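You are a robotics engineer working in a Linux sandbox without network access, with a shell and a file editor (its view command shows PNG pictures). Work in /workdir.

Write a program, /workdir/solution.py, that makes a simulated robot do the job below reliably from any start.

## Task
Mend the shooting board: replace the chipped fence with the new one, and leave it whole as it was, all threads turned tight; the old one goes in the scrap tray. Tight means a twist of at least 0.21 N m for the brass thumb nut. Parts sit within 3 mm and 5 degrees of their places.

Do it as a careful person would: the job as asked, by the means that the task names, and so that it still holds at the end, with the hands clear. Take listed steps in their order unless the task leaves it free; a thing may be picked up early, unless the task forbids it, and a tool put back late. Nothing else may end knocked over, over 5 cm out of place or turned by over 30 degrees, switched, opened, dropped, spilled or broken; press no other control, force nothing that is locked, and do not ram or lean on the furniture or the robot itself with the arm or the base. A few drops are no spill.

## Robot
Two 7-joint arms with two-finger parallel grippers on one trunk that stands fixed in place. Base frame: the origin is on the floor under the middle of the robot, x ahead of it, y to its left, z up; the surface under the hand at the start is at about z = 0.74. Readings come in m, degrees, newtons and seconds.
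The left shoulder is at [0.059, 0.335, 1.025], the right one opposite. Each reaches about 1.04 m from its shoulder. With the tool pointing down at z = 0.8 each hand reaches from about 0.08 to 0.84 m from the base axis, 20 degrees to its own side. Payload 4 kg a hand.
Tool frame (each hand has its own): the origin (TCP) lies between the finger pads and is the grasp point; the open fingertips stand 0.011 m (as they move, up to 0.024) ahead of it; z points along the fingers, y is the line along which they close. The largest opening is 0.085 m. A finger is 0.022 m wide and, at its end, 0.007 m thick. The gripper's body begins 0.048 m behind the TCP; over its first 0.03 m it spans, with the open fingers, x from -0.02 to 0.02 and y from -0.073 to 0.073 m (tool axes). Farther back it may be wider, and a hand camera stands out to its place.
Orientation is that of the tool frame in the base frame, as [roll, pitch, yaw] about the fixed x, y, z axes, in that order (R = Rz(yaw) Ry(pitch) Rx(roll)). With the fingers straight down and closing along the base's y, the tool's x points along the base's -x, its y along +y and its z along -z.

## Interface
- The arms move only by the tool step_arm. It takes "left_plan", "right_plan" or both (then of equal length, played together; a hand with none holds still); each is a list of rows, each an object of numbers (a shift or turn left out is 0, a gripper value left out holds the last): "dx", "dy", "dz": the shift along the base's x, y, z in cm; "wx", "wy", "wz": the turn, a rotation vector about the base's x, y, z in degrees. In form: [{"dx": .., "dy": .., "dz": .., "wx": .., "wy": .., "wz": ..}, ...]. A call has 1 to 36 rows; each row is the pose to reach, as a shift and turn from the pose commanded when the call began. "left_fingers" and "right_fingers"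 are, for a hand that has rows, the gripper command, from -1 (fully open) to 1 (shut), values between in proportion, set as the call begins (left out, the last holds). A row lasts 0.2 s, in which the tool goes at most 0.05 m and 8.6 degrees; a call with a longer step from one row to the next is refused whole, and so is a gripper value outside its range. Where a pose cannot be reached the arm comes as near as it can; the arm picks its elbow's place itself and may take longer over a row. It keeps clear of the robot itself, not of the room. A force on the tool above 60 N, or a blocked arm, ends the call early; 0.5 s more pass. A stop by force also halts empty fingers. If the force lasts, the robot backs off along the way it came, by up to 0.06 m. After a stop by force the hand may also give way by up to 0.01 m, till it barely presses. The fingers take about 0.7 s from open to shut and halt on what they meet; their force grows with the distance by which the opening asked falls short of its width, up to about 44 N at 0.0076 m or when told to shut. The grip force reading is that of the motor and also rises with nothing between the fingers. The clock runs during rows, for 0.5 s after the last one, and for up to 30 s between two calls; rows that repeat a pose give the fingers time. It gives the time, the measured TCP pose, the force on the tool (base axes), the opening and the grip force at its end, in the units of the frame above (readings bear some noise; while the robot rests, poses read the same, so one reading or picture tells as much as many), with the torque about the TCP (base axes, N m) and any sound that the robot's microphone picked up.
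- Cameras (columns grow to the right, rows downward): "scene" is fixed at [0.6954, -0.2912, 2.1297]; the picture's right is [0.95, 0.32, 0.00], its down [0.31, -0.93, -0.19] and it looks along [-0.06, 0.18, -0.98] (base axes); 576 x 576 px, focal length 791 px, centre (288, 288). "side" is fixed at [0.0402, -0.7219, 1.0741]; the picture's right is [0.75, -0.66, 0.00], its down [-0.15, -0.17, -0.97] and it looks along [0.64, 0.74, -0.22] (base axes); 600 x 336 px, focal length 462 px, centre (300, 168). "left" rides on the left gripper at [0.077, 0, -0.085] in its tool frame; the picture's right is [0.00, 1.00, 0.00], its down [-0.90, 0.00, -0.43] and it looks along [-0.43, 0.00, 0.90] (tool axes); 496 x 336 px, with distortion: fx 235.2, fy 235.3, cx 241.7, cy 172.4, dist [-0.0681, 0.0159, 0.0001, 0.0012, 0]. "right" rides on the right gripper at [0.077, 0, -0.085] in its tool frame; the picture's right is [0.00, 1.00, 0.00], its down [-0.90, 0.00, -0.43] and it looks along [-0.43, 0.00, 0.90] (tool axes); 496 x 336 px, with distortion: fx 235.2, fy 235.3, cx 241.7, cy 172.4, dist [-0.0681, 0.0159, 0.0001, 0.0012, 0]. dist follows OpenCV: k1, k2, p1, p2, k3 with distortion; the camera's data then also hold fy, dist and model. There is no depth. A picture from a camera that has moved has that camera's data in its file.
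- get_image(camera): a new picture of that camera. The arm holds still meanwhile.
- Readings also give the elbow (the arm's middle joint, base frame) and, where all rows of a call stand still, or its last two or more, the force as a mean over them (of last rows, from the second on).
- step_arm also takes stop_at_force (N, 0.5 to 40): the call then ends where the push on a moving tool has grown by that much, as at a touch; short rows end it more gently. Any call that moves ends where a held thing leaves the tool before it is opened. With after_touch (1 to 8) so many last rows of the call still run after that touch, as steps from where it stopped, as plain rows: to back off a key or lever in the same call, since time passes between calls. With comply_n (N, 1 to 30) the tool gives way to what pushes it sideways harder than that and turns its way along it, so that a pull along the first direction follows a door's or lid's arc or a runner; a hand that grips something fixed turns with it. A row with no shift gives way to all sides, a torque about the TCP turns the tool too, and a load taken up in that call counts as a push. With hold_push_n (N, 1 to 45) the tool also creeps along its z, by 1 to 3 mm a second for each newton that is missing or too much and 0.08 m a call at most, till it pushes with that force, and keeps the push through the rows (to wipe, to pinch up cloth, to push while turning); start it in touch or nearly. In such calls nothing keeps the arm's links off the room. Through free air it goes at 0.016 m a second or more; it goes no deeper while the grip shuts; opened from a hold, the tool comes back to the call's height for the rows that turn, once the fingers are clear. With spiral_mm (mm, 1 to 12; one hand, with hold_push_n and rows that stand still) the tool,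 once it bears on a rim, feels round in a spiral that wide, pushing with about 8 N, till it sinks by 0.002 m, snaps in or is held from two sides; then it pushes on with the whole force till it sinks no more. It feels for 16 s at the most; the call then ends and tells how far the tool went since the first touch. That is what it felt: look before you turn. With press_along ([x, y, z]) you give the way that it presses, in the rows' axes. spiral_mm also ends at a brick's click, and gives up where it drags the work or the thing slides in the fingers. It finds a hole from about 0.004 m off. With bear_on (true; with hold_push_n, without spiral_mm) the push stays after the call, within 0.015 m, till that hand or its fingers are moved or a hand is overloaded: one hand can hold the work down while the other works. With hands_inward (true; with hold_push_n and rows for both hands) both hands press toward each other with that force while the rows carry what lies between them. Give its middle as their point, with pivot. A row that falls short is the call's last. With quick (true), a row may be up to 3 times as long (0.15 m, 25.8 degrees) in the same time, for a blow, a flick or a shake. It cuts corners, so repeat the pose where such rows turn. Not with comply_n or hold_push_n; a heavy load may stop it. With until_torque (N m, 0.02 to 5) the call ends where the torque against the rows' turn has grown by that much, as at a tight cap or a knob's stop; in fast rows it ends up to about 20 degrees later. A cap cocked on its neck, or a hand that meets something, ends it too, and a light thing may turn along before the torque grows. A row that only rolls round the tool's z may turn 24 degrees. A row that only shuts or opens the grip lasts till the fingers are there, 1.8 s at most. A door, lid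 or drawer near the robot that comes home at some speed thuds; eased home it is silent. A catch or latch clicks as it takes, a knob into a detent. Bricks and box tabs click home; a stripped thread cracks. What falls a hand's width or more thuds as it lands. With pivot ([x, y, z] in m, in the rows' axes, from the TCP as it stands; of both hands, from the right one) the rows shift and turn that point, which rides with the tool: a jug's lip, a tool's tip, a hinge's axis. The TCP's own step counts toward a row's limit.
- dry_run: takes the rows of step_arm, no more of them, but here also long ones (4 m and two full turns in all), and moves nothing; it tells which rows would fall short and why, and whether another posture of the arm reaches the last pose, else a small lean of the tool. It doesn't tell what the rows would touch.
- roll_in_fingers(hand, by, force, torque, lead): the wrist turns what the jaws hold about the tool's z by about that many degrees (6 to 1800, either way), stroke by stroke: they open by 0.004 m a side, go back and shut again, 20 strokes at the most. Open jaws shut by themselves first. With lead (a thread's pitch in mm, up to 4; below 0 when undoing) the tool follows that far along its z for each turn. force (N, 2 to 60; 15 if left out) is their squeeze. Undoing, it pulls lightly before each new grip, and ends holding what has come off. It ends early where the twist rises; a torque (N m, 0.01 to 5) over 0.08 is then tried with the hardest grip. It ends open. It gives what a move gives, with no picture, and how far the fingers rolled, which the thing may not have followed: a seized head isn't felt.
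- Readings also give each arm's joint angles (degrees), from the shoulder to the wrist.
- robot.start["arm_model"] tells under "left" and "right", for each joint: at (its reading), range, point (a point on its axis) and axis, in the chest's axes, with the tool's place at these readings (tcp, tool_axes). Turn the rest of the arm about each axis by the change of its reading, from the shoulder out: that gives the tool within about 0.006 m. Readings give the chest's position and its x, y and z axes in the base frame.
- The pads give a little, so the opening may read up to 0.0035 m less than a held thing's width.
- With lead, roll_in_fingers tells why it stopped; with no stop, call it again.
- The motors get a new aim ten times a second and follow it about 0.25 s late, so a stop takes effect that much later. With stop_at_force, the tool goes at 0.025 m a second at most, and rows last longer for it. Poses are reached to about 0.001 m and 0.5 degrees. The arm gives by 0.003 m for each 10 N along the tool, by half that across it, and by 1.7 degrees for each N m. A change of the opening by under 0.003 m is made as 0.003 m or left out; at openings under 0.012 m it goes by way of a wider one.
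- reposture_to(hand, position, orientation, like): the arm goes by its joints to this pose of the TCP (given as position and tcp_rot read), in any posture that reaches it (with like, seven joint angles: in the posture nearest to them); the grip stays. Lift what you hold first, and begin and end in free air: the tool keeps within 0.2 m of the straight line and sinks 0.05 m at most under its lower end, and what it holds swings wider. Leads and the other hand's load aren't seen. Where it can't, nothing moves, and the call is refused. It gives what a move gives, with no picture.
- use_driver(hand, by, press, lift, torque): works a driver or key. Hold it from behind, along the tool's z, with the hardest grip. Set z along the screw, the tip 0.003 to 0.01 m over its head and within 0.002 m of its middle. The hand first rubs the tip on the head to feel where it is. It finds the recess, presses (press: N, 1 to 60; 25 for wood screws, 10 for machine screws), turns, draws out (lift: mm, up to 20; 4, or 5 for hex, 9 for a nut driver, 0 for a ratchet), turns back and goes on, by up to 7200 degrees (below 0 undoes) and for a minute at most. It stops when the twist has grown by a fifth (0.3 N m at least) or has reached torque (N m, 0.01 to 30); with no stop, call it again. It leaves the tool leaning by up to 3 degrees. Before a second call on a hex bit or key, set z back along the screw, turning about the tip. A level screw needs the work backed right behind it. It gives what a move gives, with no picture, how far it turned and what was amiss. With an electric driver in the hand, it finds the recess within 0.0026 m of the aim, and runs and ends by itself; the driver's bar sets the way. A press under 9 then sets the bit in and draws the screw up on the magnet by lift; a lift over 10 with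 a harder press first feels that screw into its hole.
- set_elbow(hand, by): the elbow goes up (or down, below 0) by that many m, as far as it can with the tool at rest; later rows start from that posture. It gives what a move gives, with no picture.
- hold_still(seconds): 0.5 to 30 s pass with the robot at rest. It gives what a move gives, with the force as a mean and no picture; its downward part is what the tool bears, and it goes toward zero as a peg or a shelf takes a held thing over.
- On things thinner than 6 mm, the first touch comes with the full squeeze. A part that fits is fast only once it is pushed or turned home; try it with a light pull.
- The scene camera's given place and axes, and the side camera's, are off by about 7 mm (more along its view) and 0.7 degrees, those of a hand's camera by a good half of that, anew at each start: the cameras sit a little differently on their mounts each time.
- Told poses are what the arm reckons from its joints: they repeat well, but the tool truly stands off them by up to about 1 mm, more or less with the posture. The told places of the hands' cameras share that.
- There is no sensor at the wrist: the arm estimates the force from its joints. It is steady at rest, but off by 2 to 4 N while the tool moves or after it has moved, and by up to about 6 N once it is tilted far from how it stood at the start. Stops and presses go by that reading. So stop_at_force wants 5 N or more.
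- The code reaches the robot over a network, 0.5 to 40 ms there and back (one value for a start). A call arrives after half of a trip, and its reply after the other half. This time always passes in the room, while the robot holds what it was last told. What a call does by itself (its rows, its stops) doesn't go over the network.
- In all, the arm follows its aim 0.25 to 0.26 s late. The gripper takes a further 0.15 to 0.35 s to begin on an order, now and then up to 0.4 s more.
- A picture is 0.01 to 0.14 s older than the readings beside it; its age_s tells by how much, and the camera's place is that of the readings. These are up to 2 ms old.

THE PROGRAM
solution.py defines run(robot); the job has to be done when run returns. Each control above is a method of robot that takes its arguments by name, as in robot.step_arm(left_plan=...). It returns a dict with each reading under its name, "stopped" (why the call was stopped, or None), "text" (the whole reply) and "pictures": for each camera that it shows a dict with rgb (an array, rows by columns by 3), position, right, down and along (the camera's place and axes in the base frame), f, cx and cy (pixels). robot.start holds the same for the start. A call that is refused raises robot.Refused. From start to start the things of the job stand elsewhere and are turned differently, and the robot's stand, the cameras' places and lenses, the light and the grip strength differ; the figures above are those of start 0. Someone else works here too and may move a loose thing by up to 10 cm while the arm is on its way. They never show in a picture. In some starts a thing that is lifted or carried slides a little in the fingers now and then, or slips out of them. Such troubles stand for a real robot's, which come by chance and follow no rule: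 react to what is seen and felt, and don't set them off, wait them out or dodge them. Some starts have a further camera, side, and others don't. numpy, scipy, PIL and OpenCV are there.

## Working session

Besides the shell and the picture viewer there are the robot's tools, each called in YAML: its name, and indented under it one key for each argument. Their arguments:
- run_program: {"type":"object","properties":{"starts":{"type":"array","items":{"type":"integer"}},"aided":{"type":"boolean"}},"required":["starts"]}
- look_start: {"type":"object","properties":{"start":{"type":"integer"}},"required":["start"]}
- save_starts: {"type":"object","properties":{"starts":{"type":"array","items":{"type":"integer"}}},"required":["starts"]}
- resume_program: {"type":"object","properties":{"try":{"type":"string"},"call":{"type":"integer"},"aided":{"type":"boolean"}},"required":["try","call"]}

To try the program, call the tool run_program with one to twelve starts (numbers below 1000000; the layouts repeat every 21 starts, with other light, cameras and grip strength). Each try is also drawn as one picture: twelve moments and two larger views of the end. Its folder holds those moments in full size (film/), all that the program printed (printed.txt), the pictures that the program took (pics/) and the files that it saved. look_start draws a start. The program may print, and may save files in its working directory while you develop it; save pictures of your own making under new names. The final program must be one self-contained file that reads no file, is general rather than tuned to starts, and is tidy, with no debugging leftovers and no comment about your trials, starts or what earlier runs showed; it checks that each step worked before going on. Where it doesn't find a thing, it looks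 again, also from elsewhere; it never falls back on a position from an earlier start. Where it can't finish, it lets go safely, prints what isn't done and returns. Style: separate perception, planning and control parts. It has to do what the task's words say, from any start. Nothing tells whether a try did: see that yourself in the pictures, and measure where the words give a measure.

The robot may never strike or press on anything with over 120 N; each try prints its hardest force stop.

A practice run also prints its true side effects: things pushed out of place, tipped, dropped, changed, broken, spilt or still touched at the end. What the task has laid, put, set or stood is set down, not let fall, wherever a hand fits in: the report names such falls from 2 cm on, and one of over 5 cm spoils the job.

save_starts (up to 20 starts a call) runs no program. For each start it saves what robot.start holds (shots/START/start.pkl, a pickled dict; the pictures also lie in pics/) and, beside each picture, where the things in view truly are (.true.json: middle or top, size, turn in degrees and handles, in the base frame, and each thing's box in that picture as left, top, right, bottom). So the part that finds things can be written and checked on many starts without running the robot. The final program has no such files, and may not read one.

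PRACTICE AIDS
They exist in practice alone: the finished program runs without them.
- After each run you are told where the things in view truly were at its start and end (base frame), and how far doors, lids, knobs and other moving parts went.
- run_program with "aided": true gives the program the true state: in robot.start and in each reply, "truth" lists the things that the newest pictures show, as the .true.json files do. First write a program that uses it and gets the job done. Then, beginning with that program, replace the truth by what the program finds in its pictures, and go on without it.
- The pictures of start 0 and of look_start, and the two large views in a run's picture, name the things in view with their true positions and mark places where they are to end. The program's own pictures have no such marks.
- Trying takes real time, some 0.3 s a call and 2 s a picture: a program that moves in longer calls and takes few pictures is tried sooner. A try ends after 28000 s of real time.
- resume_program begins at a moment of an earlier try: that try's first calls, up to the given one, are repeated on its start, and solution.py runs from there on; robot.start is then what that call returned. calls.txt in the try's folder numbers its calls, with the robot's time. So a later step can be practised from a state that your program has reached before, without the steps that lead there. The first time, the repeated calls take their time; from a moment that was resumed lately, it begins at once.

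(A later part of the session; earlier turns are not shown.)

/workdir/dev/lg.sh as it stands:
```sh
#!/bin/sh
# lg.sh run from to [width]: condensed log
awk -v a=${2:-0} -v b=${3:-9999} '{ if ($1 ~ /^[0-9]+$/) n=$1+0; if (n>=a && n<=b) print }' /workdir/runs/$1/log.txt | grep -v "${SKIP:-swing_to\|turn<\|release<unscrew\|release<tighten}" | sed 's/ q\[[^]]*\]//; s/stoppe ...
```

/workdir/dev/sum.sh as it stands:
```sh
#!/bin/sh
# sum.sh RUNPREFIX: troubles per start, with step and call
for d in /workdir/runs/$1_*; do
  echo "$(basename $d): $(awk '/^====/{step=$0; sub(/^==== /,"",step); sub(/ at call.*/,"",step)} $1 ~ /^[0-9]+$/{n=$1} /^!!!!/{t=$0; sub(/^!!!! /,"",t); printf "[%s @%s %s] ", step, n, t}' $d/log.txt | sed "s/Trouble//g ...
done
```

run_program:
  starts: [62,63,64,65,66,67,68,69,70,71,72,73]
  aided: true

```text
start 62: the program ran to its end; ended at 1121 s after 617 calls; force stops 0; side effects: none; picture: runs/032_start62/film.png
truly, at the start (base frame, m): new fence middle [0.748, -0.388, 0.752], turned -145.0 degrees; clamping bar middle [0.72, -0.135, 0.803], turned -90.0 degrees; brass thumb nut middle [0.67, -0.135, 0.818], turned -90.0 degrees; brass thumb nut middle [0.77, -0.135, 0.818], turned -90.0 degrees; chipped fence middle [0.72, -0.135, 0.784], turned -90.0 degrees; scrap tray top [0.695, 0.197, 0.746], turned -90.0 degrees; scrap tray middle [0.695, 0.197, 0.756], turned -90.0 degrees; shooting board middle [0.69, -0.065, 0.781], turned -90.0 degrees
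truly, at the end (base frame, m): new fence middle [0.719, -0.136, 0.784], turned -90.0 degrees; clamping bar middle [0.72, -0.136, 0.803], turned -90.0 degrees; brass thumb nut middle [0.67, -0.136, 0.818], turned -148.0 degrees; brass thumb nut middle [0.77, -0.136, 0.818], turned -55.0 degrees; chipped fence middle [0.696, 0.197, 0.758], turned -90.0 degrees; scrap tray top [0.695, 0.197, 0.746], turned -90.0 degrees; scrap tray middle [0.695, 0.197, 0.756], turned -90.0 degrees
Trouble: INJECTED thumb nut.
Trouble: INJECTED thumb nut.
Trouble: INJECTED thumb nut.
The board is mended.
sim 1120.7 calls 617 real 1178

start 63: the program ran to its end; ended at 487 s after 235 calls; force stops 0; side effects: none; picture: runs/032_start63/film.png
truly, at the start (base frame, m): new fence middle [0.644, -0.346, 0.752], turned -10.0 degrees; clamping bar middle [0.67, -0.085, 0.803], turned -90.0 degrees; brass thumb nut middle [0.62, -0.085, 0.818], turned -90.0 degrees; brass thumb nut middle [0.72, -0.085, 0.818], turned -90.0 degrees; chipped fence middle [0.67, -0.085, 0.784], turned -90.0 degrees; scrap tray top [0.645, 0.247, 0.746], turned -90.0 degrees; scrap tray middle [0.645, 0.247, 0.756], turned -90.0 degrees; shooting board middle [0.64, -0.015, 0.781], turned -90.0 degrees
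truly, at the end (base frame, m): new fence middle [0.644, -0.346, 0.752], turned -10.0 degrees; clamping bar middle [0.67, -0.085, 0.803], turned -90.0 degrees; brass thumb nut middle [0.19, -0.119, 0.06], turned -31.0 degrees; brass thumb nut middle [0.72, -0.085, 0.818], turned -90.0 degrees; chipped fence middle [0.67, -0.085, 0.784], turned -90.0 degrees; scrap tray top [0.645, 0.247, 0.746], turned -90.0 degrees; scrap tray middle [0.645, 0.247, 0.756], turned -90.0 degrees
Trouble: INJECTED thumb nut.
Trouble: the thumb nut left the fingers.
Trouble: INJECTED thumb nut.
Trouble: the thumb nut is nowhere to be seen.
Trouble: the thumb nut is nowhere to be seen.
Trouble: the thumb nut is nowhere to be seen.
Trouble: the thumb nut is nowhere to be seen.
Trouble: the thumb nut is nowhere to be seen.
Trouble: the thumb nut is nowhere to be seen.
Trouble: the thumb nut is nowhere to be seen.
Not done: take off the near nut; take off the far nut; take off the clamping bar; take off the chipped fence; lay the chipped fence in the scrap tray; fit the new fence; fit the clamping bar; screw on and tighten the far nut; screw on and tighten the near nut; check the mended board.
sim 487.1 calls 235 real 538

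start 64: the program ran to its end; ended at 1183 s after 661 calls; force stops 0; side effects: none; picture: runs/032_start64/film.png
truly, at the start (base frame, m): new fence middle [0.751, -0.366, 0.752], turned -26.0 degrees; clamping bar middle [0.67, -0.135, 0.803], turned -90.0 degrees; brass thumb nut middle [0.62, -0.135, 0.818], turned -90.0 degrees; brass thumb nut middle [0.72, -0.135, 0.818], turned -90.0 degrees; chipped fence middle [0.67, -0.135, 0.784], turned -90.0 degrees; scrap tray top [0.645, 0.197, 0.746], turned -90.0 degrees; scrap tray middle [0.645, 0.197, 0.756], turned -90.0 degrees; shooting board middle [0.64, -0.065, 0.781], turned -90.0 degrees
truly, at the end (base frame, m): new fence middle [0.669, -0.136, 0.784], turned -90.0 degrees; clamping bar middle [0.669, -0.136, 0.803], turned -90.0 degrees; brass thumb nut middle [0.619, -0.136, 0.818], turned -51.0 degrees; brass thumb nut middle [0.719, -0.136, 0.818], turned -106.0 degrees; chipped fence middle [0.646, 0.197, 0.758], turned -90.0 degrees; scrap tray top [0.645, 0.197, 0.746], turned -90.0 degrees; scrap tray middle [0.645, 0.197, 0.756], turned -90.0 degrees
Trouble: INJECTED thumb nut.
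Trouble: INJECTED thumb nut.
Trouble: INJECTED clamping bar.
Trouble: INJECTED chipped fence.
Trouble: INJECTED clamping bar.
Trouble: INJECTED clamping bar.
Trouble: INJECTED thumb nut.
Trouble: the thumb nut left the fingers.
Trouble: INJECTED thumb nut.
The board is mended.
sim 1182.7 calls 661 real 1183

start 65: the program ran to its end; ended at 947 s after 523 calls; force stops 0; side effects: none; picture: runs/032_start65/film.png
truly, at the start (base frame, m): new fence middle [0.532, -0.393, 0.752], turned -137.0 degrees; clamping bar middle [0.62, -0.135, 0.803], turned -90.0 degrees; brass thumb nut middle [0.57, -0.135, 0.818], turned -90.0 degrees; brass thumb nut middle [0.67, -0.135, 0.818], turned -90.0 degrees; chipped fence middle [0.62, -0.135, 0.784], turned -90.0 degrees; scrap tray top [0.595, 0.197, 0.746], turned -90.0 degrees; shooting board middle [0.59, -0.065, 0.781], turned -90.0 degrees; scrap tray middle [0.595, 0.197, 0.756], turned -90.0 degrees; shooting board leaflet middle [0.825, -0.089, 0.873], turned -90.0 degrees
truly, at the end (base frame, m): new fence middle [0.618, -0.137, 0.784], turned -91.0 degrees; clamping bar middle [0.618, -0.136, 0.803], turned -90.0 degrees; brass thumb nut middle [0.568, -0.136, 0.818], turned -5.0 degrees; brass thumb nut middle [0.668, -0.137, 0.818], turned 13.0 degrees; chipped fence middle [0.596, 0.197, 0.758], turned -90.0 degrees; scrap tray top [0.595, 0.197, 0.746], turned -90.0 degrees; scrap tray middle [0.595, 0.197, 0.756], turned -90.0 degrees; shooting board middle [0.589, -0.066, 0.781], turned -90.0 degrees
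Trouble: INJECTED chipped fence.
Trouble: INJECTED chipped fence.
Trouble: INJECTED chipped fence.
Trouble: INJECTED new fence.
Trouble: INJECTED clamping bar.
The board is mended.
sim 947.4 calls 523 real 973

start 66: the program ran to its end; ended at 1254 s after 707 calls; force stops 0; side effects: none; picture: runs/032_start66/film.png
truly, at the start (base frame, m): new fence middle [0.747, -0.285, 0.752], turned -112.0 degrees; clamping bar middle [0.72, -0.085, 0.803], turned -90.0 degrees; brass thumb nut middle [0.67, -0.085, 0.818], turned -90.0 degrees; brass thumb nut middle [0.77, -0.085, 0.818], turned -90.0 degrees; chipped fence middle [0.72, -0.085, 0.784], turned -90.0 degrees; scrap tray top [0.695, 0.247, 0.746], turned -90.0 degrees; scrap tray middle [0.695, 0.247, 0.756], turned -90.0 degrees; shooting board middle [0.69, -0.015, 0.781], turned -90.0 degrees
truly, at the end (base frame, m): new fence middle [0.719, -0.086, 0.784], turned -90.0 degrees; clamping bar middle [0.72, -0.086, 0.803], turned -91.0 degrees; brass thumb nut middle [0.67, -0.086, 0.818], turned -33.0 degrees; brass thumb nut middle [0.77, -0.086, 0.818], turned 91.0 degrees; chipped fence middle [0.694, 0.247, 0.758], turned -90.0 degrees; scrap tray top [0.695, 0.247, 0.746], turned -90.0 degrees; scrap tray middle [0.695, 0.247, 0.756], turned -90.0 degrees
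Trouble: INJECTED clamping bar.
Trouble: INJECTED chipped fence.
Trouble: the chipped fence is held by its corners.
Trouble: INJECTED clamping bar.
Trouble: INJECTED thumb nut.
Trouble: INJECTED thumb nut.
Trouble: INJECTED thumb nut.
Trouble: INJECTED thumb nut.
The board is mended.
sim 1254.3 calls 707 real 1250

start 67: the program ran to its end; ended at 1208 s after 665 calls; force stops 0; side effects: none; picture: runs/032_start67/film.png
truly, at the start (base frame, m): new fence middle [0.457, -0.234, 0.752], turned -60.0 degrees; clamping bar middle [0.62, -0.035, 0.803], turned -90.0 degrees; brass thumb nut middle [0.57, -0.035, 0.818], turned -90.0 degrees; brass thumb nut middle [0.67, -0.035, 0.818], turned -90.0 degrees; chipped fence middle [0.62, -0.035, 0.784], turned -90.0 degrees; scrap tray top [0.595, 0.297, 0.746], turned -90.0 degrees; scrap tray middle [0.595, 0.297, 0.756], turned -90.0 degrees; shooting board middle [0.59, 0.035, 0.781], turned -90.0 degrees
truly, at the end (base frame, m): new fence middle [0.618, -0.037, 0.784], turned -90.0 degrees; clamping bar middle [0.619, -0.037, 0.803], turned -90.0 degrees; brass thumb nut middle [0.568, -0.036, 0.818], turned -91.0 degrees; brass thumb nut middle [0.668, -0.037, 0.818], turned 18.0 degrees; chipped fence middle [0.598, 0.294, 0.758], turned -89.0 degrees; scrap tray top [0.595, 0.297, 0.746], turned -90.0 degrees; scrap tray middle [0.595, 0.297, 0.756], turned -90.0 degrees
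Trouble: INJECTED thumb nut.
Trouble: INJECTED thumb nut.
Trouble: INJECTED chipped fence.
Trouble: INJECTED chipped fence.
Trouble: INJECTED chipped fence.
Trouble: INJECTED new fence.
Trouble: the new fence cannot be made out in the fingers.
Trouble: INJECTED thumb nut.
Trouble: INJECTED thumb nut.
Trouble: the thumb nut left the fingers.
The board is mended.
sim 1207.5 calls 665 real 1220

start 68: the program ran to its end; ended at 1002 s after 542 calls; force stops 0; side effects: none; picture: runs/032_start68/film.png
truly, at the start (base frame, m): new fence middle [0.557, -0.276, 0.752], turned 65.0 degrees; clamping bar middle [0.62, -0.035, 0.803], turned -90.0 degrees; brass thumb nut middle [0.57, -0.035, 0.818], turned -90.0 degrees; brass thumb nut middle [0.67, -0.035, 0.818], turned -90.0 degrees; chipped fence middle [0.62, -0.035, 0.784], turned -90.0 degrees; scrap tray top [0.595, 0.297, 0.746], turned -90.0 degrees; shooting board middle [0.59, 0.035, 0.781], turned -90.0 degrees; scrap tray middle [0.595, 0.297, 0.756], turned -90.0 degrees
truly, at the end (base frame, m): new fence middle [0.619, -0.036, 0.784], turned 89.0 degrees; clamping bar middle [0.619, -0.035, 0.803], turned -90.0 degrees; brass thumb nut middle [0.569, -0.035, 0.818], turned -31.0 degrees; brass thumb nut middle [0.669, -0.036, 0.818], turned 18.0 degrees; chipped fence middle [0.595, 0.297, 0.758], turned -90.0 degrees; scrap tray top [0.595, 0.297, 0.746], turned -90.0 degrees; scrap tray middle [0.595, 0.297, 0.756], turned -90.0 degrees
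Trouble: INJECTED thumb nut.
Trouble: INJECTED thumb nut.
Trouble: INJECTED clamping bar.
Trouble: INJECTED chipped fence.
Trouble: the chipped fence left the fingers.
Trouble: the thumb nut left the fingers.
Trouble: INJECTED thumb nut.
The board is mended.
sim 1002.1 calls 542 real 1042

start 69: the program ran to its end; ended at 1192 s after 674 calls; force stops 0; side effects: none; picture: runs/032_start69/film.png
truly, at the start (base frame, m): new fence middle [0.617, -0.373, 0.752], turned 32.0 degrees; clamping bar middle [0.72, -0.135, 0.803], turned -90.0 degrees; brass thumb nut middle [0.67, -0.135, 0.818], turned -90.0 degrees; brass thumb nut middle [0.77, -0.135, 0.818], turned -90.0 degrees; chipped fence middle [0.72, -0.135, 0.784], turned -90.0 degrees; scrap tray top [0.695, 0.197, 0.746], turned -90.0 degrees; scrap tray middle [0.695, 0.197, 0.756], turned -90.0 degrees; shooting board middle [0.69, -0.065, 0.781], turned -90.0 degrees
truly, at the end (base frame, m): new fence middle [0.719, -0.136, 0.784], turned 89.0 degrees; clamping bar middle [0.719, -0.135, 0.803], turned -90.0 degrees; brass thumb nut middle [0.669, -0.136, 0.818], turned -64.0 degrees; brass thumb nut middle [0.769, -0.136, 0.818], turned -35.0 degrees; chipped fence middle [0.695, 0.197, 0.758], turned -90.0 degrees; scrap tray top [0.695, 0.197, 0.746], turned -90.0 degrees; scrap tray middle [0.695, 0.197, 0.756], turned -90.0 degrees
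Trouble: INJECTED thumb nut.
Trouble: INJECTED clamping bar.
Trouble: INJECTED thumb nut.
Trouble: INJECTED thumb nut.
Trouble: INJECTED thumb nut.
The board is mended.
sim 1192.2 calls 674 real 1192

start 70: the program ran to its end; ended at 981 s after 528 calls; force stops 0; side effects: none; picture: runs/032_start70/film.png
truly, at the start (base frame, m): new fence middle [0.742, -0.245, 0.752], turned -82.0 degrees; clamping bar middle [0.62, -0.035, 0.803], turned -90.0 degrees; brass thumb nut middle [0.57, -0.035, 0.818], turned -90.0 degrees; brass thumb nut middle [0.67, -0.035, 0.818], turned -90.0 degrees; chipped fence middle [0.62, -0.035, 0.784], turned -90.0 degrees; scrap tray top [0.595, 0.297, 0.746], turned -90.0 degrees; shooting board middle [0.59, 0.035, 0.781], turned -90.0 degrees; scrap tray middle [0.595, 0.297, 0.756], turned -90.0 degrees
truly, at the end (base frame, m): new fence middle [0.62, -0.035, 0.784], turned -90.0 degrees; clamping bar middle [0.62, -0.035, 0.803], turned -90.0 degrees; brass thumb nut middle [0.57, -0.035, 0.818], turned 20.0 degrees; brass thumb nut middle [0.67, -0.035, 0.818], turned 8.0 degrees; chipped fence middle [0.596, 0.297, 0.758], turned -97.0 degrees; scrap tray top [0.595, 0.297, 0.746], turned -90.0 degrees; scrap tray middle [0.595, 0.297, 0.756], turned -90.0 degrees
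Trouble: INJECTED thumb nut.
Trouble: INJECTED chipped fence.
Trouble: INJECTED chipped fence.
Trouble: INJECTED clamping bar.
Trouble: INJECTED thumb nut.
The board is mended.
sim 980.5 calls 528 real 1047

start 71: the program ran to its end; ended at 1139 s after 601 calls; force stops 0; side effects: none; picture: runs/032_start71/film.png
truly, at the start (base frame, m): new fence middle [0.578, -0.348, 0.752], turned 25.0 degrees; clamping bar middle [0.67, -0.135, 0.803], turned -90.0 degrees; brass thumb nut middle [0.62, -0.135, 0.818], turned -90.0 degrees; brass thumb nut middle [0.72, -0.135, 0.818], turned -90.0 degrees; chipped fence middle [0.67, -0.135, 0.784], turned -90.0 degrees; scrap tray top [0.645, 0.197, 0.746], turned -90.0 degrees; shooting board middle [0.64, -0.065, 0.781], turned -90.0 degrees; scrap tray middle [0.645, 0.197, 0.756], turned -90.0 degrees
truly, at the end (base frame, m): new fence middle [0.668, -0.137, 0.784], turned 89.0 degrees; clamping bar middle [0.669, -0.136, 0.803], turned 89.0 degrees; brass thumb nut middle [0.619, -0.136, 0.818], turned 9.0 degrees; brass thumb nut middle [0.719, -0.137, 0.818], turned 155.0 degrees; chipped fence middle [0.646, 0.199, 0.758], turned -100.0 degrees; scrap tray top [0.645, 0.197, 0.746], turned -90.0 degrees; scrap tray middle [0.645, 0.197, 0.756], turned -90.0 degrees
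Trouble: INJECTED thumb nut.
Trouble: INJECTED thumb nut.
Trouble: INJECTED chipped fence.
Trouble: the new fence left the fingers.
Trouble: INJECTED clamping bar.
Trouble: the clamping bar left the fingers.
Trouble: the clamping bar left the fingers.
Trouble: INJECTED thumb nut.
The board is mended.
sim 1138.6 calls 601 real 1111

start 72: the program ran to its end; ended at 1257 s after 697 calls; force stops 0; side effects: none; picture: runs/032_start72/film.png
truly, at the start (base frame, m): new fence middle [0.553, -0.356, 0.752], turned 20.0 degrees; clamping bar middle [0.72, -0.135, 0.803], turned -90.0 degrees; brass thumb nut middle [0.67, -0.135, 0.818], turned -90.0 degrees; brass thumb nut middle [0.77, -0.135, 0.818], turned -90.0 degrees; chipped fence middle [0.72, -0.135, 0.784], turned -90.0 degrees; scrap tray top [0.695, 0.197, 0.746], turned -90.0 degrees; shooting board middle [0.69, -0.065, 0.781], turned -90.0 degrees; scrap tray middle [0.695, 0.197, 0.756], turned -90.0 degrees
truly, at the end (base frame, m): new fence middle [0.719, -0.135, 0.784], turned -90.0 degrees; clamping bar middle [0.721, -0.135, 0.803], turned -90.0 degrees; brass thumb nut middle [0.67, -0.136, 0.818], turned -83.0 degrees; brass thumb nut middle [0.77, -0.136, 0.818], turned -52.0 degrees; chipped fence middle [0.694, 0.197, 0.758], turned -94.0 degrees; scrap tray top [0.695, 0.197, 0.746], turned -90.0 degrees; scrap tray middle [0.695, 0.197, 0.756], turned -90.0 degrees
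Trouble: INJECTED thumb nut.
Trouble: the thumb nut is nowhere to be seen.
Trouble: the thumb nut is nowhere to be seen.
Trouble: INJECTED thumb nut.
Trouble: INJECTED chipped fence.
Trouble: INJECTED chipped fence.
Trouble: INJECTED chipped fence.
Trouble: INJECTED new fence.
Trouble: INJECTED new fence.
Trouble: INJECTED new fence.
The board is mended.
sim 1257.4 calls 697 real 1244

start 73: the program ran to its end; ended at 1166 s after 652 calls; force stops 0; side effects: none; picture: runs/032_start73/film.png
truly, at the start (base frame, m): new fence middle [0.568, -0.2, 0.752], turned 71.0 degrees; clamping bar middle [0.67, 0.015, 0.803], turned -90.0 degrees; brass thumb nut middle [0.62, 0.015, 0.818], turned -90.0 degrees; brass thumb nut middle [0.72, 0.015, 0.818], turned -90.0 degrees; chipped fence middle [0.67, 0.015, 0.784], turned -90.0 degrees; scrap tray top [0.645, 0.347, 0.746], turned -90.0 degrees; shooting board middle [0.64, 0.085, 0.781], turned -90.0 degrees; scrap tray middle [0.645, 0.347, 0.756], turned -90.0 degrees
truly, at the end (base frame, m): new fence middle [0.67, 0.015, 0.784], turned 90.0 degrees; clamping bar middle [0.67, 0.015, 0.803], turned -91.0 degrees; brass thumb nut middle [0.62, 0.015, 0.818], turned 19.0 degrees; brass thumb nut middle [0.72, 0.015, 0.818], turned -56.0 degrees; chipped fence middle [0.645, 0.347, 0.758], turned -90.0 degrees; scrap tray top [0.645, 0.347, 0.746], turned -90.0 degrees; scrap tray middle [0.645, 0.347, 0.756], turned -90.0 degrees
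Trouble: INJECTED thumb nut.
Trouble: the thumb nut is nowhere to be seen.
Trouble: INJECTED thumb nut.
Trouble: INJECTED thumb nut.
Trouble: INJECTED thumb nut.
The board is mended.
sim 1166.0 calls 652 real 1141
```

```bash
cd /workdir; dev/sum.sh 032 | cut -c1-600; dev/lg.sh 032_start63 60 135 170 | cut -c1-170 | sed 's/ chi\[.*//; s/new\[[^ ]* bar\[[^ ]* //' | head -130
```

```text
032_start62: [tighten near nut @446 ('INJECTED thumb nut')] [tighten near nut @479 ('INJECTED thumb nut')] [tighten near nut @493 ('INJECTED thumb nut')] 
032_start63: [take off near nut @63 ('INJECTED thumb nut')] [take off near nut @90 ('thumb nut left fingers')] [take off near nut @106 ('INJECTED thumb nut')] [take off near nut @125 ('thumb nut is nowhere to be seen')] [take off near nut @142 ('thumb nut is nowhere to be seen')] [take off near nut @161 ('thumb nut is nowhere to be seen')] [take off near nut @178 ('thumb nut is nowhere to be seen')] [take off near nut @197 ('thumb nut is nowhere to be seen')] [take off near nut @214 ('thumb nut is nowhere to be seen')] [take off near nut @233 ('thumb nut is nowhere to be seen')] 
032_start64: [take off far nut @119 ('INJECTED thumb nut')] [take off far nut @137 ('INJECTED thumb nut')] [take off clamping bar @153 ('INJECTED clamping bar')] [lay chipped fence in scrap tray @222 ('INJECTED chipped fence')] [fit clamping bar @327 ('INJECTED clamping bar')] [fit clamping bar @342 ('INJECTED clamping bar')] [tighten far nut @424 ('INJECTED thumb nut')] [tighten near nut @506 ('thumb nut left fingers')] [tighten near nut @522 ('INJECTED thumb nut')] 
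032_start65: [take off chipped fence @155 ('INJECTED chipped fence')] [lay chipped fence in scrap tray @182 ('INJECTED chipped fence')] [lay chipped fence in scrap tray @201 ('INJECTED chipped fence')] [fit new fence @240 ('INJECTED new fence')] [fit clamping bar @308 ('INJECTED clamping bar')] 
032_start66: [take off clamping bar @188 ('INJECTED clamping bar')] [take off chipped fence @206 ('INJECTED chipped fence')] [lay chipped fence in scrap tray @231 ('chipped fence is held by its corners')] [fit clamping bar @345 ('INJECTED clamping bar')] [tighten far nut @397 ('INJECTED thumb nut')] [tighten far nut @444 ('INJECTED thumb nut')] [tighten far nut @475 ('INJECTED thumb nut')] [tighten near nut @625 ('INJECTED thumb nut')] 
032_start67: [take off near nut @62 ('INJECTED thumb nut')] [take off far nut @119 ('INJECTED thumb nut')] [lay chipped fence in scrap tray @182 ('INJECTED chipped fence')] [lay chipped fence in scrap tray @202 ('INJECTED chipped fence')] [lay chipped fence in scrap tray @223 ('INJECTED chipped fence')] [fit new fence @245 ('INJECTED new fence')] [fit new fence @262 ('new fence cannot be made out in fingers')] [tighten near nut @469 ('INJECTED thumb nut')] [tighten near nut @519 ('INJECTED thumb nut')] [tighten near nut @530 ('thumb nut left fingers')] 
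032_start68: [take off near nut @63 ('INJECTED thumb nut')] [take off near nut @81 ('INJECTED thumb nut')] [take off clamping bar @153 ('INJECTED clamping bar')] [lay chipped fence in scrap tray @199 ('INJECTED chipped fence')] [lay chipped fence in scrap tray @215 ('chipped fence left fingers')] [tighten far nut @358 ('thumb nut left fingers')] [tighten near nut @447 ('INJECTED thumb nut')] 
032_start69: [take off near nut @65 ('INJECTED thumb nut')] [fit clamping bar @301 ('INJECTED clamping bar')] [tighten far nut @354 ('INJECTED thumb nut')] [tighten far nut @368 ('INJECTED thumb nut')] [tighten far nut @435 ('INJECTED thumb nut')] 
032_start70: [take off near nut @61 ('INJECTED thumb nut')] [lay chipped fence in scrap tray @184 ('INJECTED chipped fence')] [lay chipped fence in scrap tray @205 ('INJECTED chipped fence')] [fit clamping bar @282 ('INJECTED clamping bar')] [tighten near nut @446 ('INJECTED thumb nut')] 
032_start71: [take off far nut @116 ('INJECTED thumb nut')] [take off far nut @135 ('INJECTED thumb nut')] [lay chipped fence in scrap tray @215 ('INJECTED chipped fence')] [fit new fence @232 ('new fence left fingers')] [fit clamping bar @303 ('INJECTED clamping bar')] [fit clamping bar @315 ('clamping bar left fingers')] [fit clamping bar @329 ('clamping bar left fingers')] [tighten far nut @380 ('INJECTED thumb nut')] 
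032_start72: [take off near nut @61 ('INJECTED thumb nut')] [take off near nut @84 ('thumb nut is nowhere to be seen')] [take off near nut @107 ('thumb nut is nowhere to be seen')] [take off near nut @126 ('INJECTED thumb nut')] [take off chipped fence @268 ('INJECTED chipped fence')] [lay chipped fence in scrap tray @295 ('INJECTED chipped fence')] [lay chipped fence in scrap tray @316 ('INJECTED chipped fence')] [fit new fence @336 ('INJECTED new fence')] [fit new fence @366 ('INJECTED new fence')] [fit new fence @381 ('INJECTED new fence')] 
032_start73: [take off near nut @62 ('INJECTED thumb nut')] [take off near nut @85 ('thumb nut is nowhere to be seen')] [take off near nut @101 ('INJECTED thumb nut')] [tighten far nut @391 ('INJECTED thumb nut')] [tighten far nut @439 ('INJECTED thumb nut')] 
  60 170s r _inject<move<lift n5 p[619.5,-84.4,868.0] h24 e[0.2,0.2,-0.1,-0.1,-0.0,-0.1] F[-0.6,1.4,-2.1] Tz0.03 o29.1/37  
  61 PIC right nut[620,-85,849]/34/0 nut[720,-85,818]/-90/0
       fit see_load nut s0.97 c1.00/0.00 m[618.8,-83.6,849.2] y23.9 t0 d[-0.7,0.9,-0.5,-0.0,0.0,0.0]
  62 172s r _inject<travel<carry_over n4 p[626.4,-43.4,862.2] h27 e[0.3,-0.6,0.2,-0.1,-0.1,-0.2] F[-0.5,1.2,-1.4] Tz0.09 o29.1/37  
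#### injected drop of nut ['travel', 'carry_over', 'put']
  63 173s r _inject<travel<carry_over n3 p[628.1,-29.0,836.1] h28 e[-0.3,-0.1,0.0,-0.3,-0.0,-0.2] F[-0.5,1.7,0.4] Tz0.22 o49.3/0  
!!!! Trouble('INJECTED nut')
  64 174s l _inject<travel<park n2 p[384.1,335.2,1035.3] h0 e[-0.0,-0.2,-0.2,0.0,-0.0,-0.0] F[-0.2,-0.3,-1.6] Tz-0.02 o85.1/0  
  65 177s r _inject<travel<park n14 p[383.7,-334.8,1035.7] h-0 e[-0.4,0.0,0.2,0.1,-0.2,-0.2] F[0.7,2.2,0.0] Tz0.26 o85.1/0  
  66 178s r _inject<move<unwind n2 p[384.2,-334.7,1035.6] h-0 e[0.3,0.1,0.1,-0.0,-0.1,-0.1] F[0.6,2.1,0.0] Tz0.27 o85.1/0  
  67 REPOSTURE time: 182.3 left_position: [0.3841, 0.3353, 1.0354] left_tcp_rot: [-180.0, 15.0, 0.0] left_force: [-1.0, -0.4, -1.3] left_ft_torque: [0.16, -0.05, 0.0 [-0.
==== take off the near nut at call 67 t=182 real=217
  68 185s r _inject<travel<_overviews n11 p[627.0,-28.1,967.9] h28 e[-0.3,0.3,0.4,-0.1,-0.2,-0.1] F[0.1,2.7,-0.2] Tz0.13 o85.1/0  
  69 PIC right nut[647,-48,787]/37/90 nut[720,-85,818]/-90/0
       fit settled nut s0.86 c0.96/0.00 m[645.2,-46.5,787.5] y-52.8 t90 d[-0.2,0.1,-0.2,-0.0,-0.0,0.0]
       discover nut s0.86 c0.96/0.00 m[645.2,-46.5,787.7] y-53.9 t90 1.4s
  70 188s r _inject<travel<find n4 p[647.2,-49.1,859.0] h27 e[0.2,-0.2,0.3,-0.2,-0.0,-0.1] F[0.0,1.7,-0.5] Tz0.03 o55.2/0  
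  71 PIC right nut[647,-48,787]/37/90 nut[720,-85,818]/-90/0
       fit see_lying nut s0.84 c0.82/0.00 m[646.2,-46.0,788.2] y164.5 t90 d[1.0,0.5,0.5,0.0,0.1,0.0]
       fit settled nut s0.84 c0.82/0.00 m[646.1,-46.0,787.9] y129.0 t90 d[0.1,0.1,0.3,0.0,0.0,0.0]
       fit settled nut s0.90 c0.95/0.06 m[649.3,-43.7,787.5] y126.1 t90 d[0.0,-0.0,-0.2,0.0,0.0,-0.0]
       discover nut s0.90 c0.95/0.06 m[649.4,-43.7,787.7] y-54.3 t90 2.7s
  72 191s r _inject<travel<find n2 p[651.0,-46.2,859.1] h27 e[-0.1,-0.1,0.4,0.2,-0.2,-0.1] F[-0.1,1.5,-0.2] Tz0.08 o55.2/0  
  73 PIC right nut[647,-48,787]/37/90 nut[720,-85,818]/-90/0
       fit see_lying nut s0.88 c0.95/0.06 m[649.2,-43.3,787.9] y175.7 t90 d[-0.2,0.4,0.2,0.0,0.0,-0.0]
       fit settled nut s0.88 c0.95/0.06 m[649.1,-43.3,787.8] y174.4 t90 d[0.0,0.0,0.1,0.0,0.0,-0.0]
  74 194s r _inject<set_fingers<drag n1 p[650.7,-45.8,859.2] h27 e[-0.4,0.4,0.3,0.1,-0.1,-0.1] F[0.0,1.7,-0.2] Tz0.07 o0.0/27  
  75 197s r _inject<travel<drag n12 p[650.9,-45.3,850.5] h-54 e[0.1,0.5,-0.1,0.1,-0.1,0.0] F[0.2,0.9,0.1] Tz0.12 o0.0/28  
  76 200s r _inject<move<touch_down n14 p[651.2,-45.0,825.4] h-54 e[0.4,0.7,0.0,0.1,-0.0,0.1] F[-0.3,1.6,1.5] Tz0.1 o0.0/28  STOP12 the force on the tool changed by as mu
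  77 200s r _inject<ease_down<touch_down n1 p[651.4,-44.9,825.3] h-54 e[0.6,0.8,1.4,0.1,-0.1,0.0] F[0.1,1.9,3.1] Tz0.11 o0.0/27  
  78 201s r _inject<ease_down<touch_down n1 p[651.5,-44.9,825.3] h-54 e[0.7,0.8,2.9,0.2,-0.2,0.1] F[0.1,2.2,4.8] Tz0.11 o0.0/27  
  79 202s r _inject<move<drag n2 p[651.4,-45.1,825.3] h-54 e[0.6,0.6,2.0,0.2,-0.2,0.1] F[0.4,2.2,3.6] Tz0.11 o0.0/27  
  80 205s r _inject<move<drag n11 p[685.9,-27.4,823.0] h-54 e[-0.6,0.2,-0.3,0.0,-0.1,0.0] F[-0.9,2.1,-0.3] Tz0.09 o0.0/27  
  81 206s r _inject<move<drag n2 p[686.5,-27.8,853.8] h-54 e[0.0,-0.2,0.5,0.1,-0.1,0.0] F[-0.3,1.4,0.2] Tz0.1 o0.0/27  
  82 209s r _inject<travel<find n14 p[686.3,-28.0,863.6] h27 e[-0.2,-0.4,0.2,0.1,-0.2,0.2] F[0.5,1.3,1.4] Tz0.18 o55.7/0  
  83 PIC right nut[653,-43,786]/34/90 nut[720,-85,818]/-90/0
       fit see_lying nut s0.23 c0.09/0.00 m[683.4,-25.9,788.4] y15.0 t90 d[-1.4,-0.7,0.8,0.0,-0.0,0.0]
       fit settled nut s0.16 c0.09/0.00 m[683.2,-26.5,787.7] y120.9 t90 d[0.1,-0.4,0.0,0.0,0.0,-0.0]
       fit settled nut s0.88 c0.86/0.00 m[655.2,-39.8,787.6] y124.0 t90 d[-0.0,-0.1,-0.1,0.0,0.0,0.0]
       discover nut s0.88 c0.86/0.00 m[655.3,-39.7,787.7] y-56.7 t90 2.7s
  84 213s r _inject<travel<find n2 p[656.5,-42.2,859.1] h27 e[-0.4,0.0,0.4,0.1,-0.3,0.2] F[2.3,1.0,0.3] Tz0.14 o55.7/0  
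  85 PIC right nut[653,-43,786]/34/90 nut[720,-85,818]/-90/0
       fit see_lying nut s0.90 c0.96/0.00 m[655.8,-39.3,787.6] y-155.5 t90 d[0.5,0.4,-0.1,-0.0,0.0,0.1]
       fit settled nut s0.90 c0.95/0.00 m[655.8,-39.3,787.7] y-129.5 t90 d[0.0,-0.0,0.0,-0.0,0.0,0.1]
  86 218s r _inject<travel<reach_down n20 p[649.4,-29.4,845.0] h-56 e[0.1,0.0,-0.1,0.1,0.2,0.2] F[-1.7,-0.8,-1.9] Tz0.43 o37.6/0  
  87 220s r _inject<move<reach_down n11 p[649.6,-29.0,797.2] h-57 e[0.3,0.4,-0.6,0.1,0.2,-0.3] F[-2.3,-0.9,-1.8] Tz0.49 o37.6/0  
  88 222s r _inject<set_fingers<grip n1 p[649.7,-28.9,797.5] h-57 e[0.4,0.5,-0.3,0.1,0.2,-0.3] F[-2.3,-1.0,-1.6] Tz0.51 o28.8/37  
  89 222s r _inject<lift<take n1 p[649.7,-28.9,797.5] h-57 e[0.0,0.0,-0.3,0.1,0.2,-0.3] F[-2.1,-0.9,-1.4] Tz0.48 o28.8/37  
  90 224s r _inject<move<lift n11 p[649.7,-28.3,821.5] h-57 e[0.0,0.6,-0.1,0.1,0.2,-0.3] F[-2.6,-1.2,-3.6] Tz0.32 o0.0/30  STOP6 the held thing left the tool
!!!! Trouble('the nut left the fingers')
  91 225s l _inject<travel<park n2 p[384.1,335.3,1035.4] h0 e[-0.0,-0.1,-0.1,0.0,0.0,-0.0] F[-0.1,1.1,-0.9] Tz0.06 o85.1/0  
  92 230s r _inject<travel<park n22 p[384.3,-333.8,1036.6] h-0 e[0.2,1.0,1.1,-0.3,0.1,-0.1] F[1.3,2.3,-0.4] Tz0.22 o85.1/0  
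==== take off the near nut at call 92 t=230 real=263
  93 233s r _inject<travel<_overviews n12 p[651.5,-31.0,967.0] h27 e[-0.1,0.3,-0.5,-0.4,0.1,-0.2] F[-1.1,1.6,0.2] Tz0.09 o85.1/0  
  94 PIC right nut[657,-43,787]/35/90 nut[720,-85,818]/-90/0
       fit settled nut s0.91 c0.79/0.00 m[655.5,-41.8,787.8] y124.5 t90 d[0.0,-0.2,0.1,0.0,0.0,-0.0]
       discover nut s0.91 c0.79/0.00 m[655.5,-41.8,787.7] y-56.2 t90 1.2s
  95 235s r _inject<travel<find n4 p[657.0,-44.7,858.8] h27 e[-0.2,-0.4,0.1,-0.1,0.0,-0.0] F[0.7,2.3,0.4] Tz0.17 o55.2/0  
  96 PIC right nut[657,-43,787]/35/90 nut[720,-85,818]/-90/0
       fit see_lying nut s0.78 c1.00/0.00 m[657.9,-40.6,787.3] y110.5 t90 d[2.4,1.2,-0.3,0.0,0.0,0.1]
       fit settled nut s0.90 c0.95/0.00 m[659.1,-39.8,787.1] y134.1 t90 d[1.0,0.7,-0.6,0.0,0.0,0.1]
  97 236s r _inject<travel<find n2 p[660.6,-41.8,858.6] h27 e[-0.4,0.3,-0.1,-0.1,0.0,-0.1] F[-0.5,1.8,0.0] Tz0.14 o55.2/0  
  98 PIC right nut[657,-43,787]/35/90 nut[720,-85,818]/-90/0
       fit see_lying nut s0.86 c0.86/0.00 m[659.5,-39.5,787.7] y124.8 t90 d[0.2,0.1,0.1,0.0,0.0,0.0]
       fit settled nut s0.86 c0.86/0.00 m[659.5,-39.5,787.7] y124.1 t90 d[0.0,0.0,0.1,0.0,0.0,0.0]
  99 242s r _inject<travel<reach_down n20 p[653.4,-29.8,844.3] h-56 e[0.6,-0.1,-0.8,-0.2,0.1,0.1] F[-3.6,-1.9,-2.6] Tz0.67 o38.1/0  
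 100 244s r _inject<move<reach_down n11 p[652.4,-29.6,797.7] h-56 e[-0.4,0.1,-0.1,-0.1,0.1,0.2] F[-3.0,-0.8,-1.1] Tz0.61 o38.1/0  
 101 245s r _inject<set_fingers<grip n1 p[652.4,-29.4,797.8] h-56 e[-0.4,0.3,0.0,-0.1,0.1,0.2] F[-2.7,-0.6,-0.9] Tz0.58 o29.1/37  
 102 246s r _inject<lift<take n1 p[652.4,-29.4,797.8] h-56 e[0.0,0.0,0.0,-0.1,0.0,0.2] F[-2.8,-0.6,-0.7] Tz0.6 o29.1/37  
 103 249s r _inject<move<lift n11 p[652.3,-29.2,845.6] h-56 e[-0.1,0.2,0.2,-0.1,0.1,0.2] F[-3.0,-0.9,-4.6] Tz0.39 o29.1/37  
 104 PIC right nut[661,-41,834]/35/90 nut[720,-85,818]/-90/0
       fit see_load nut s0.91 c0.96/0.00 m[659.2,-39.7,834.2] y-106.2 t90 d[-0.0,-0.3,-1.3,-0.0,-0.0,0.0]
 105 253s r _inject<travel<carry_over n11 p[651.1,-110.2,855.0] h23 e[-0.5,0.5,-0.6,-0.1,-0.1,0.2] F[-4.0,-0.4,-1.2] Tz-0.03 o29.1/37  
#### injected drop of nut ['travel', 'carry_over', 'put']
 106 255s r _inject<travel<carry_over n3 p[651.4,-134.9,855.6] h46 e[0.0,0.2,0.3,-0.1,0.2,-0.2] F[-2.8,-0.1,0.7] Tz-0.18 o49.6/0  
!!!! Trouble('INJECTED nut')
 107 256s l _inject<travel<park n2 p[384.1,335.3,1035.4] h0 e[-0.0,-0.1,-0.1,0.0,0.0,-0.0] F[-1.7,-0.4,-0.2] Tz0.05 o85.1/0 thud 
 108 261s r _inject<travel<park n22 p[384.0,-334.0,1035.5] h0 e[-0.1,0.8,0.0,0.1,-0.2,0.3] F[0.3,1.8,0.4] Tz0.25 o85.1/0  
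 109 262s r _inject<move<unwind n2 p[384.0,-333.8,1035.4] h0 e[-0.1,0.6,-0.1,0.0,0.0,0.1] F[0.3,1.9,0.2] Tz0.26 o85.1/0  
 110 REPOSTURE time: 275.1 left_position: [0.3841, 0.3353, 1.0354] left_tcp_rot: [-180.0, 15.0, 0.0] left_force: [-1.0, 0.1, -1.0] left_ft_torque: [0.1, 0.1, 0.01] l [0.8
==== take off the near nut at call 110 t=275 real=300
 111 278s r _inject<travel<_overviews n10 p[653.9,-132.1,967.4] h19 e[-0.4,-0.0,-0.1,-0.0,0.3,0.2] F[-0.4,0.7,-0.9] Tz0.16 o85.1/0  
 112 PIC right nut[190,-119,60]/-31/90 nut[720,-85,818]/-90/0
       discover nut none 1.6s
 113 281s r _inject<travel<_overviews n7 p[592.5,-200.0,1084.7] h-0 e[-0.7,0.0,0.2,0.3,-0.0,-0.1] F[-2.8,2.0,-1.2] Tz0.0 o85.1/0  
 114 PIC right nut[190,-119,60]/-31/90 nut[720,-85,818]/-90/0
       discover nut none 0.9s
 115 285s r _inject<travel<_overviews n6 p[513.7,-50.8,1084.5] h-0 e[0.5,-0.8,-0.0,-0.1,0.1,-0.0] F[-2.2,1.2,-2.0] Tz0.05 o85.1/0  
 116 PIC right nut[190,-119,60]/-31/90 nut[720,-85,818]/-90/0
       discover nut none 1.0s
 117 288s r _inject<travel<_overviews n9 p[493.1,-330.6,1084.5] h-0 e[-0.1,-0.6,-0.0,-0.1,-0.0,-0.0] F[-1.6,1.6,-0.5] Tz0.07 o85.1/0  
 118 PIC right nut[190,-119,60]/-31/90 nut[720,-85,818]/-90/0
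       discover nut none 1.1s
 119 292s r _inject<travel<_overviews n9 p[322.9,-100.3,1085.0] h-0 e[-0.3,-0.3,0.5,-0.3,-0.0,-0.0] F[-0.5,0.9,-1.4] Tz0.17 o85.1/0  
 120 PIC right nut[190,-119,60]/-31/90 nut[720,-85,818]/-90/0
       discover nut none 0.5s
 121 295s r _inject<travel<_overviews n9 p[513.5,120.3,1083.9] h-0 e[0.3,0.3,-0.6,-0.2,0.1,-0.1] F[-2.0,0.9,0.3] Tz0.03 o85.1/0  
 122 PIC right nut[190,-119,60]/-31/90 nut[720,-85,818]/-90/0
       discover nut none 1.1s
 123 300s r _inject<travel<_overviews n15 p[322.8,-380.1,1085.0] h0 e[-0.4,-0.1,0.5,0.0,-0.2,0.1] F[-1.1,2.1,-0.5] Tz0.02 o85.1/0  
 124 PIC right nut[190,-119,60]/-31/90 nut[720,-85,818]/-90/0
       discover nut none 0.6s
 125 PIC scene nut[190,-119,60]/-31/90 nut[720,-85,818]/-90/0
       discover nut none 0.6s
!!!! Trouble('the nut is nowhere to be seen')
 126 302s l _inject<travel<park n2 p[384.1,335.3,1035.4] h0 e[-0.0,-0.1,-0.1,0.0,0.0,-0.0] F[-1.7,-0.7,-0.8] Tz0.01 o85.1/0  
 127 304s r _inject<travel<park n7 p[384.7,-335.0,1035.0] h0 e[0.6,-0.2,-0.5,0.1,-0.1,0.1] F[-0.1,0.6,0.1] Tz0.16 o85.1/0  
==== take off the near nut at call 127 t=304 real=333
 128 306s r _inject<travel<_overviews n10 p[654.7,-131.2,967.8] h19 e[0.4,0.9,0.3,-0.1,0.2,0.0] F[-1.1,0.8,-1.0] Tz0.09 o85.1/0  
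 129 PIC right nut[190,-119,60]/-31/90 nut[720,-85,818]/-90/0
       discover nut none 1.7s
 130 310s r _inject<travel<_overviews n7 p[593.3,-200.5,1085.0] h0 e[0.1,-0.5,0.5,0.5,-0.0,0.1] F[-2.0,1.8,0.5] Tz-0.08 o85.1/0  
 131 PIC right nut[190,-119,60]/-31/90 nut[720,-85,818]/-90/0
       discover nut none 1.6s
 132 313s r _inject<travel<_overviews n6 p[513.1,-49.2,1084.5] h-0 e[-0.1,0.8,-0.0,-0.2,0.0,-0.3] F[-1.9,0.9,-1.0] Tz0.12 o85.1/0  
 133 PIC right nut[190,-119,60]/-31/90 nut[720,-85,818]/-90/0
       fit settled nut s0.38 c0.68/0.44 m[528.7,-156.4,775.8] y-177.5 t90 d[-0.2,-0.4,0.1,-0.0,0.0,0.0]
       discover nut s0.38 c0.68/0.44 m[528.7,-156.5,775.7] y-179.9 t90 1.1s
 134 317s r _inject<travel<_overviews n9 p[493.0,-330.5,1084.9] h-0 e[-0.2,-0.5,0.4,-0.1,-0.1,-0.2] F[-1.2,1.2,-0.3] Tz0.16 o85.1/0  
 135 PIC right nut[190,-119,60]/-31/90 nut[720,-85,818]/-90/0
       discover nut none 1.1s
```

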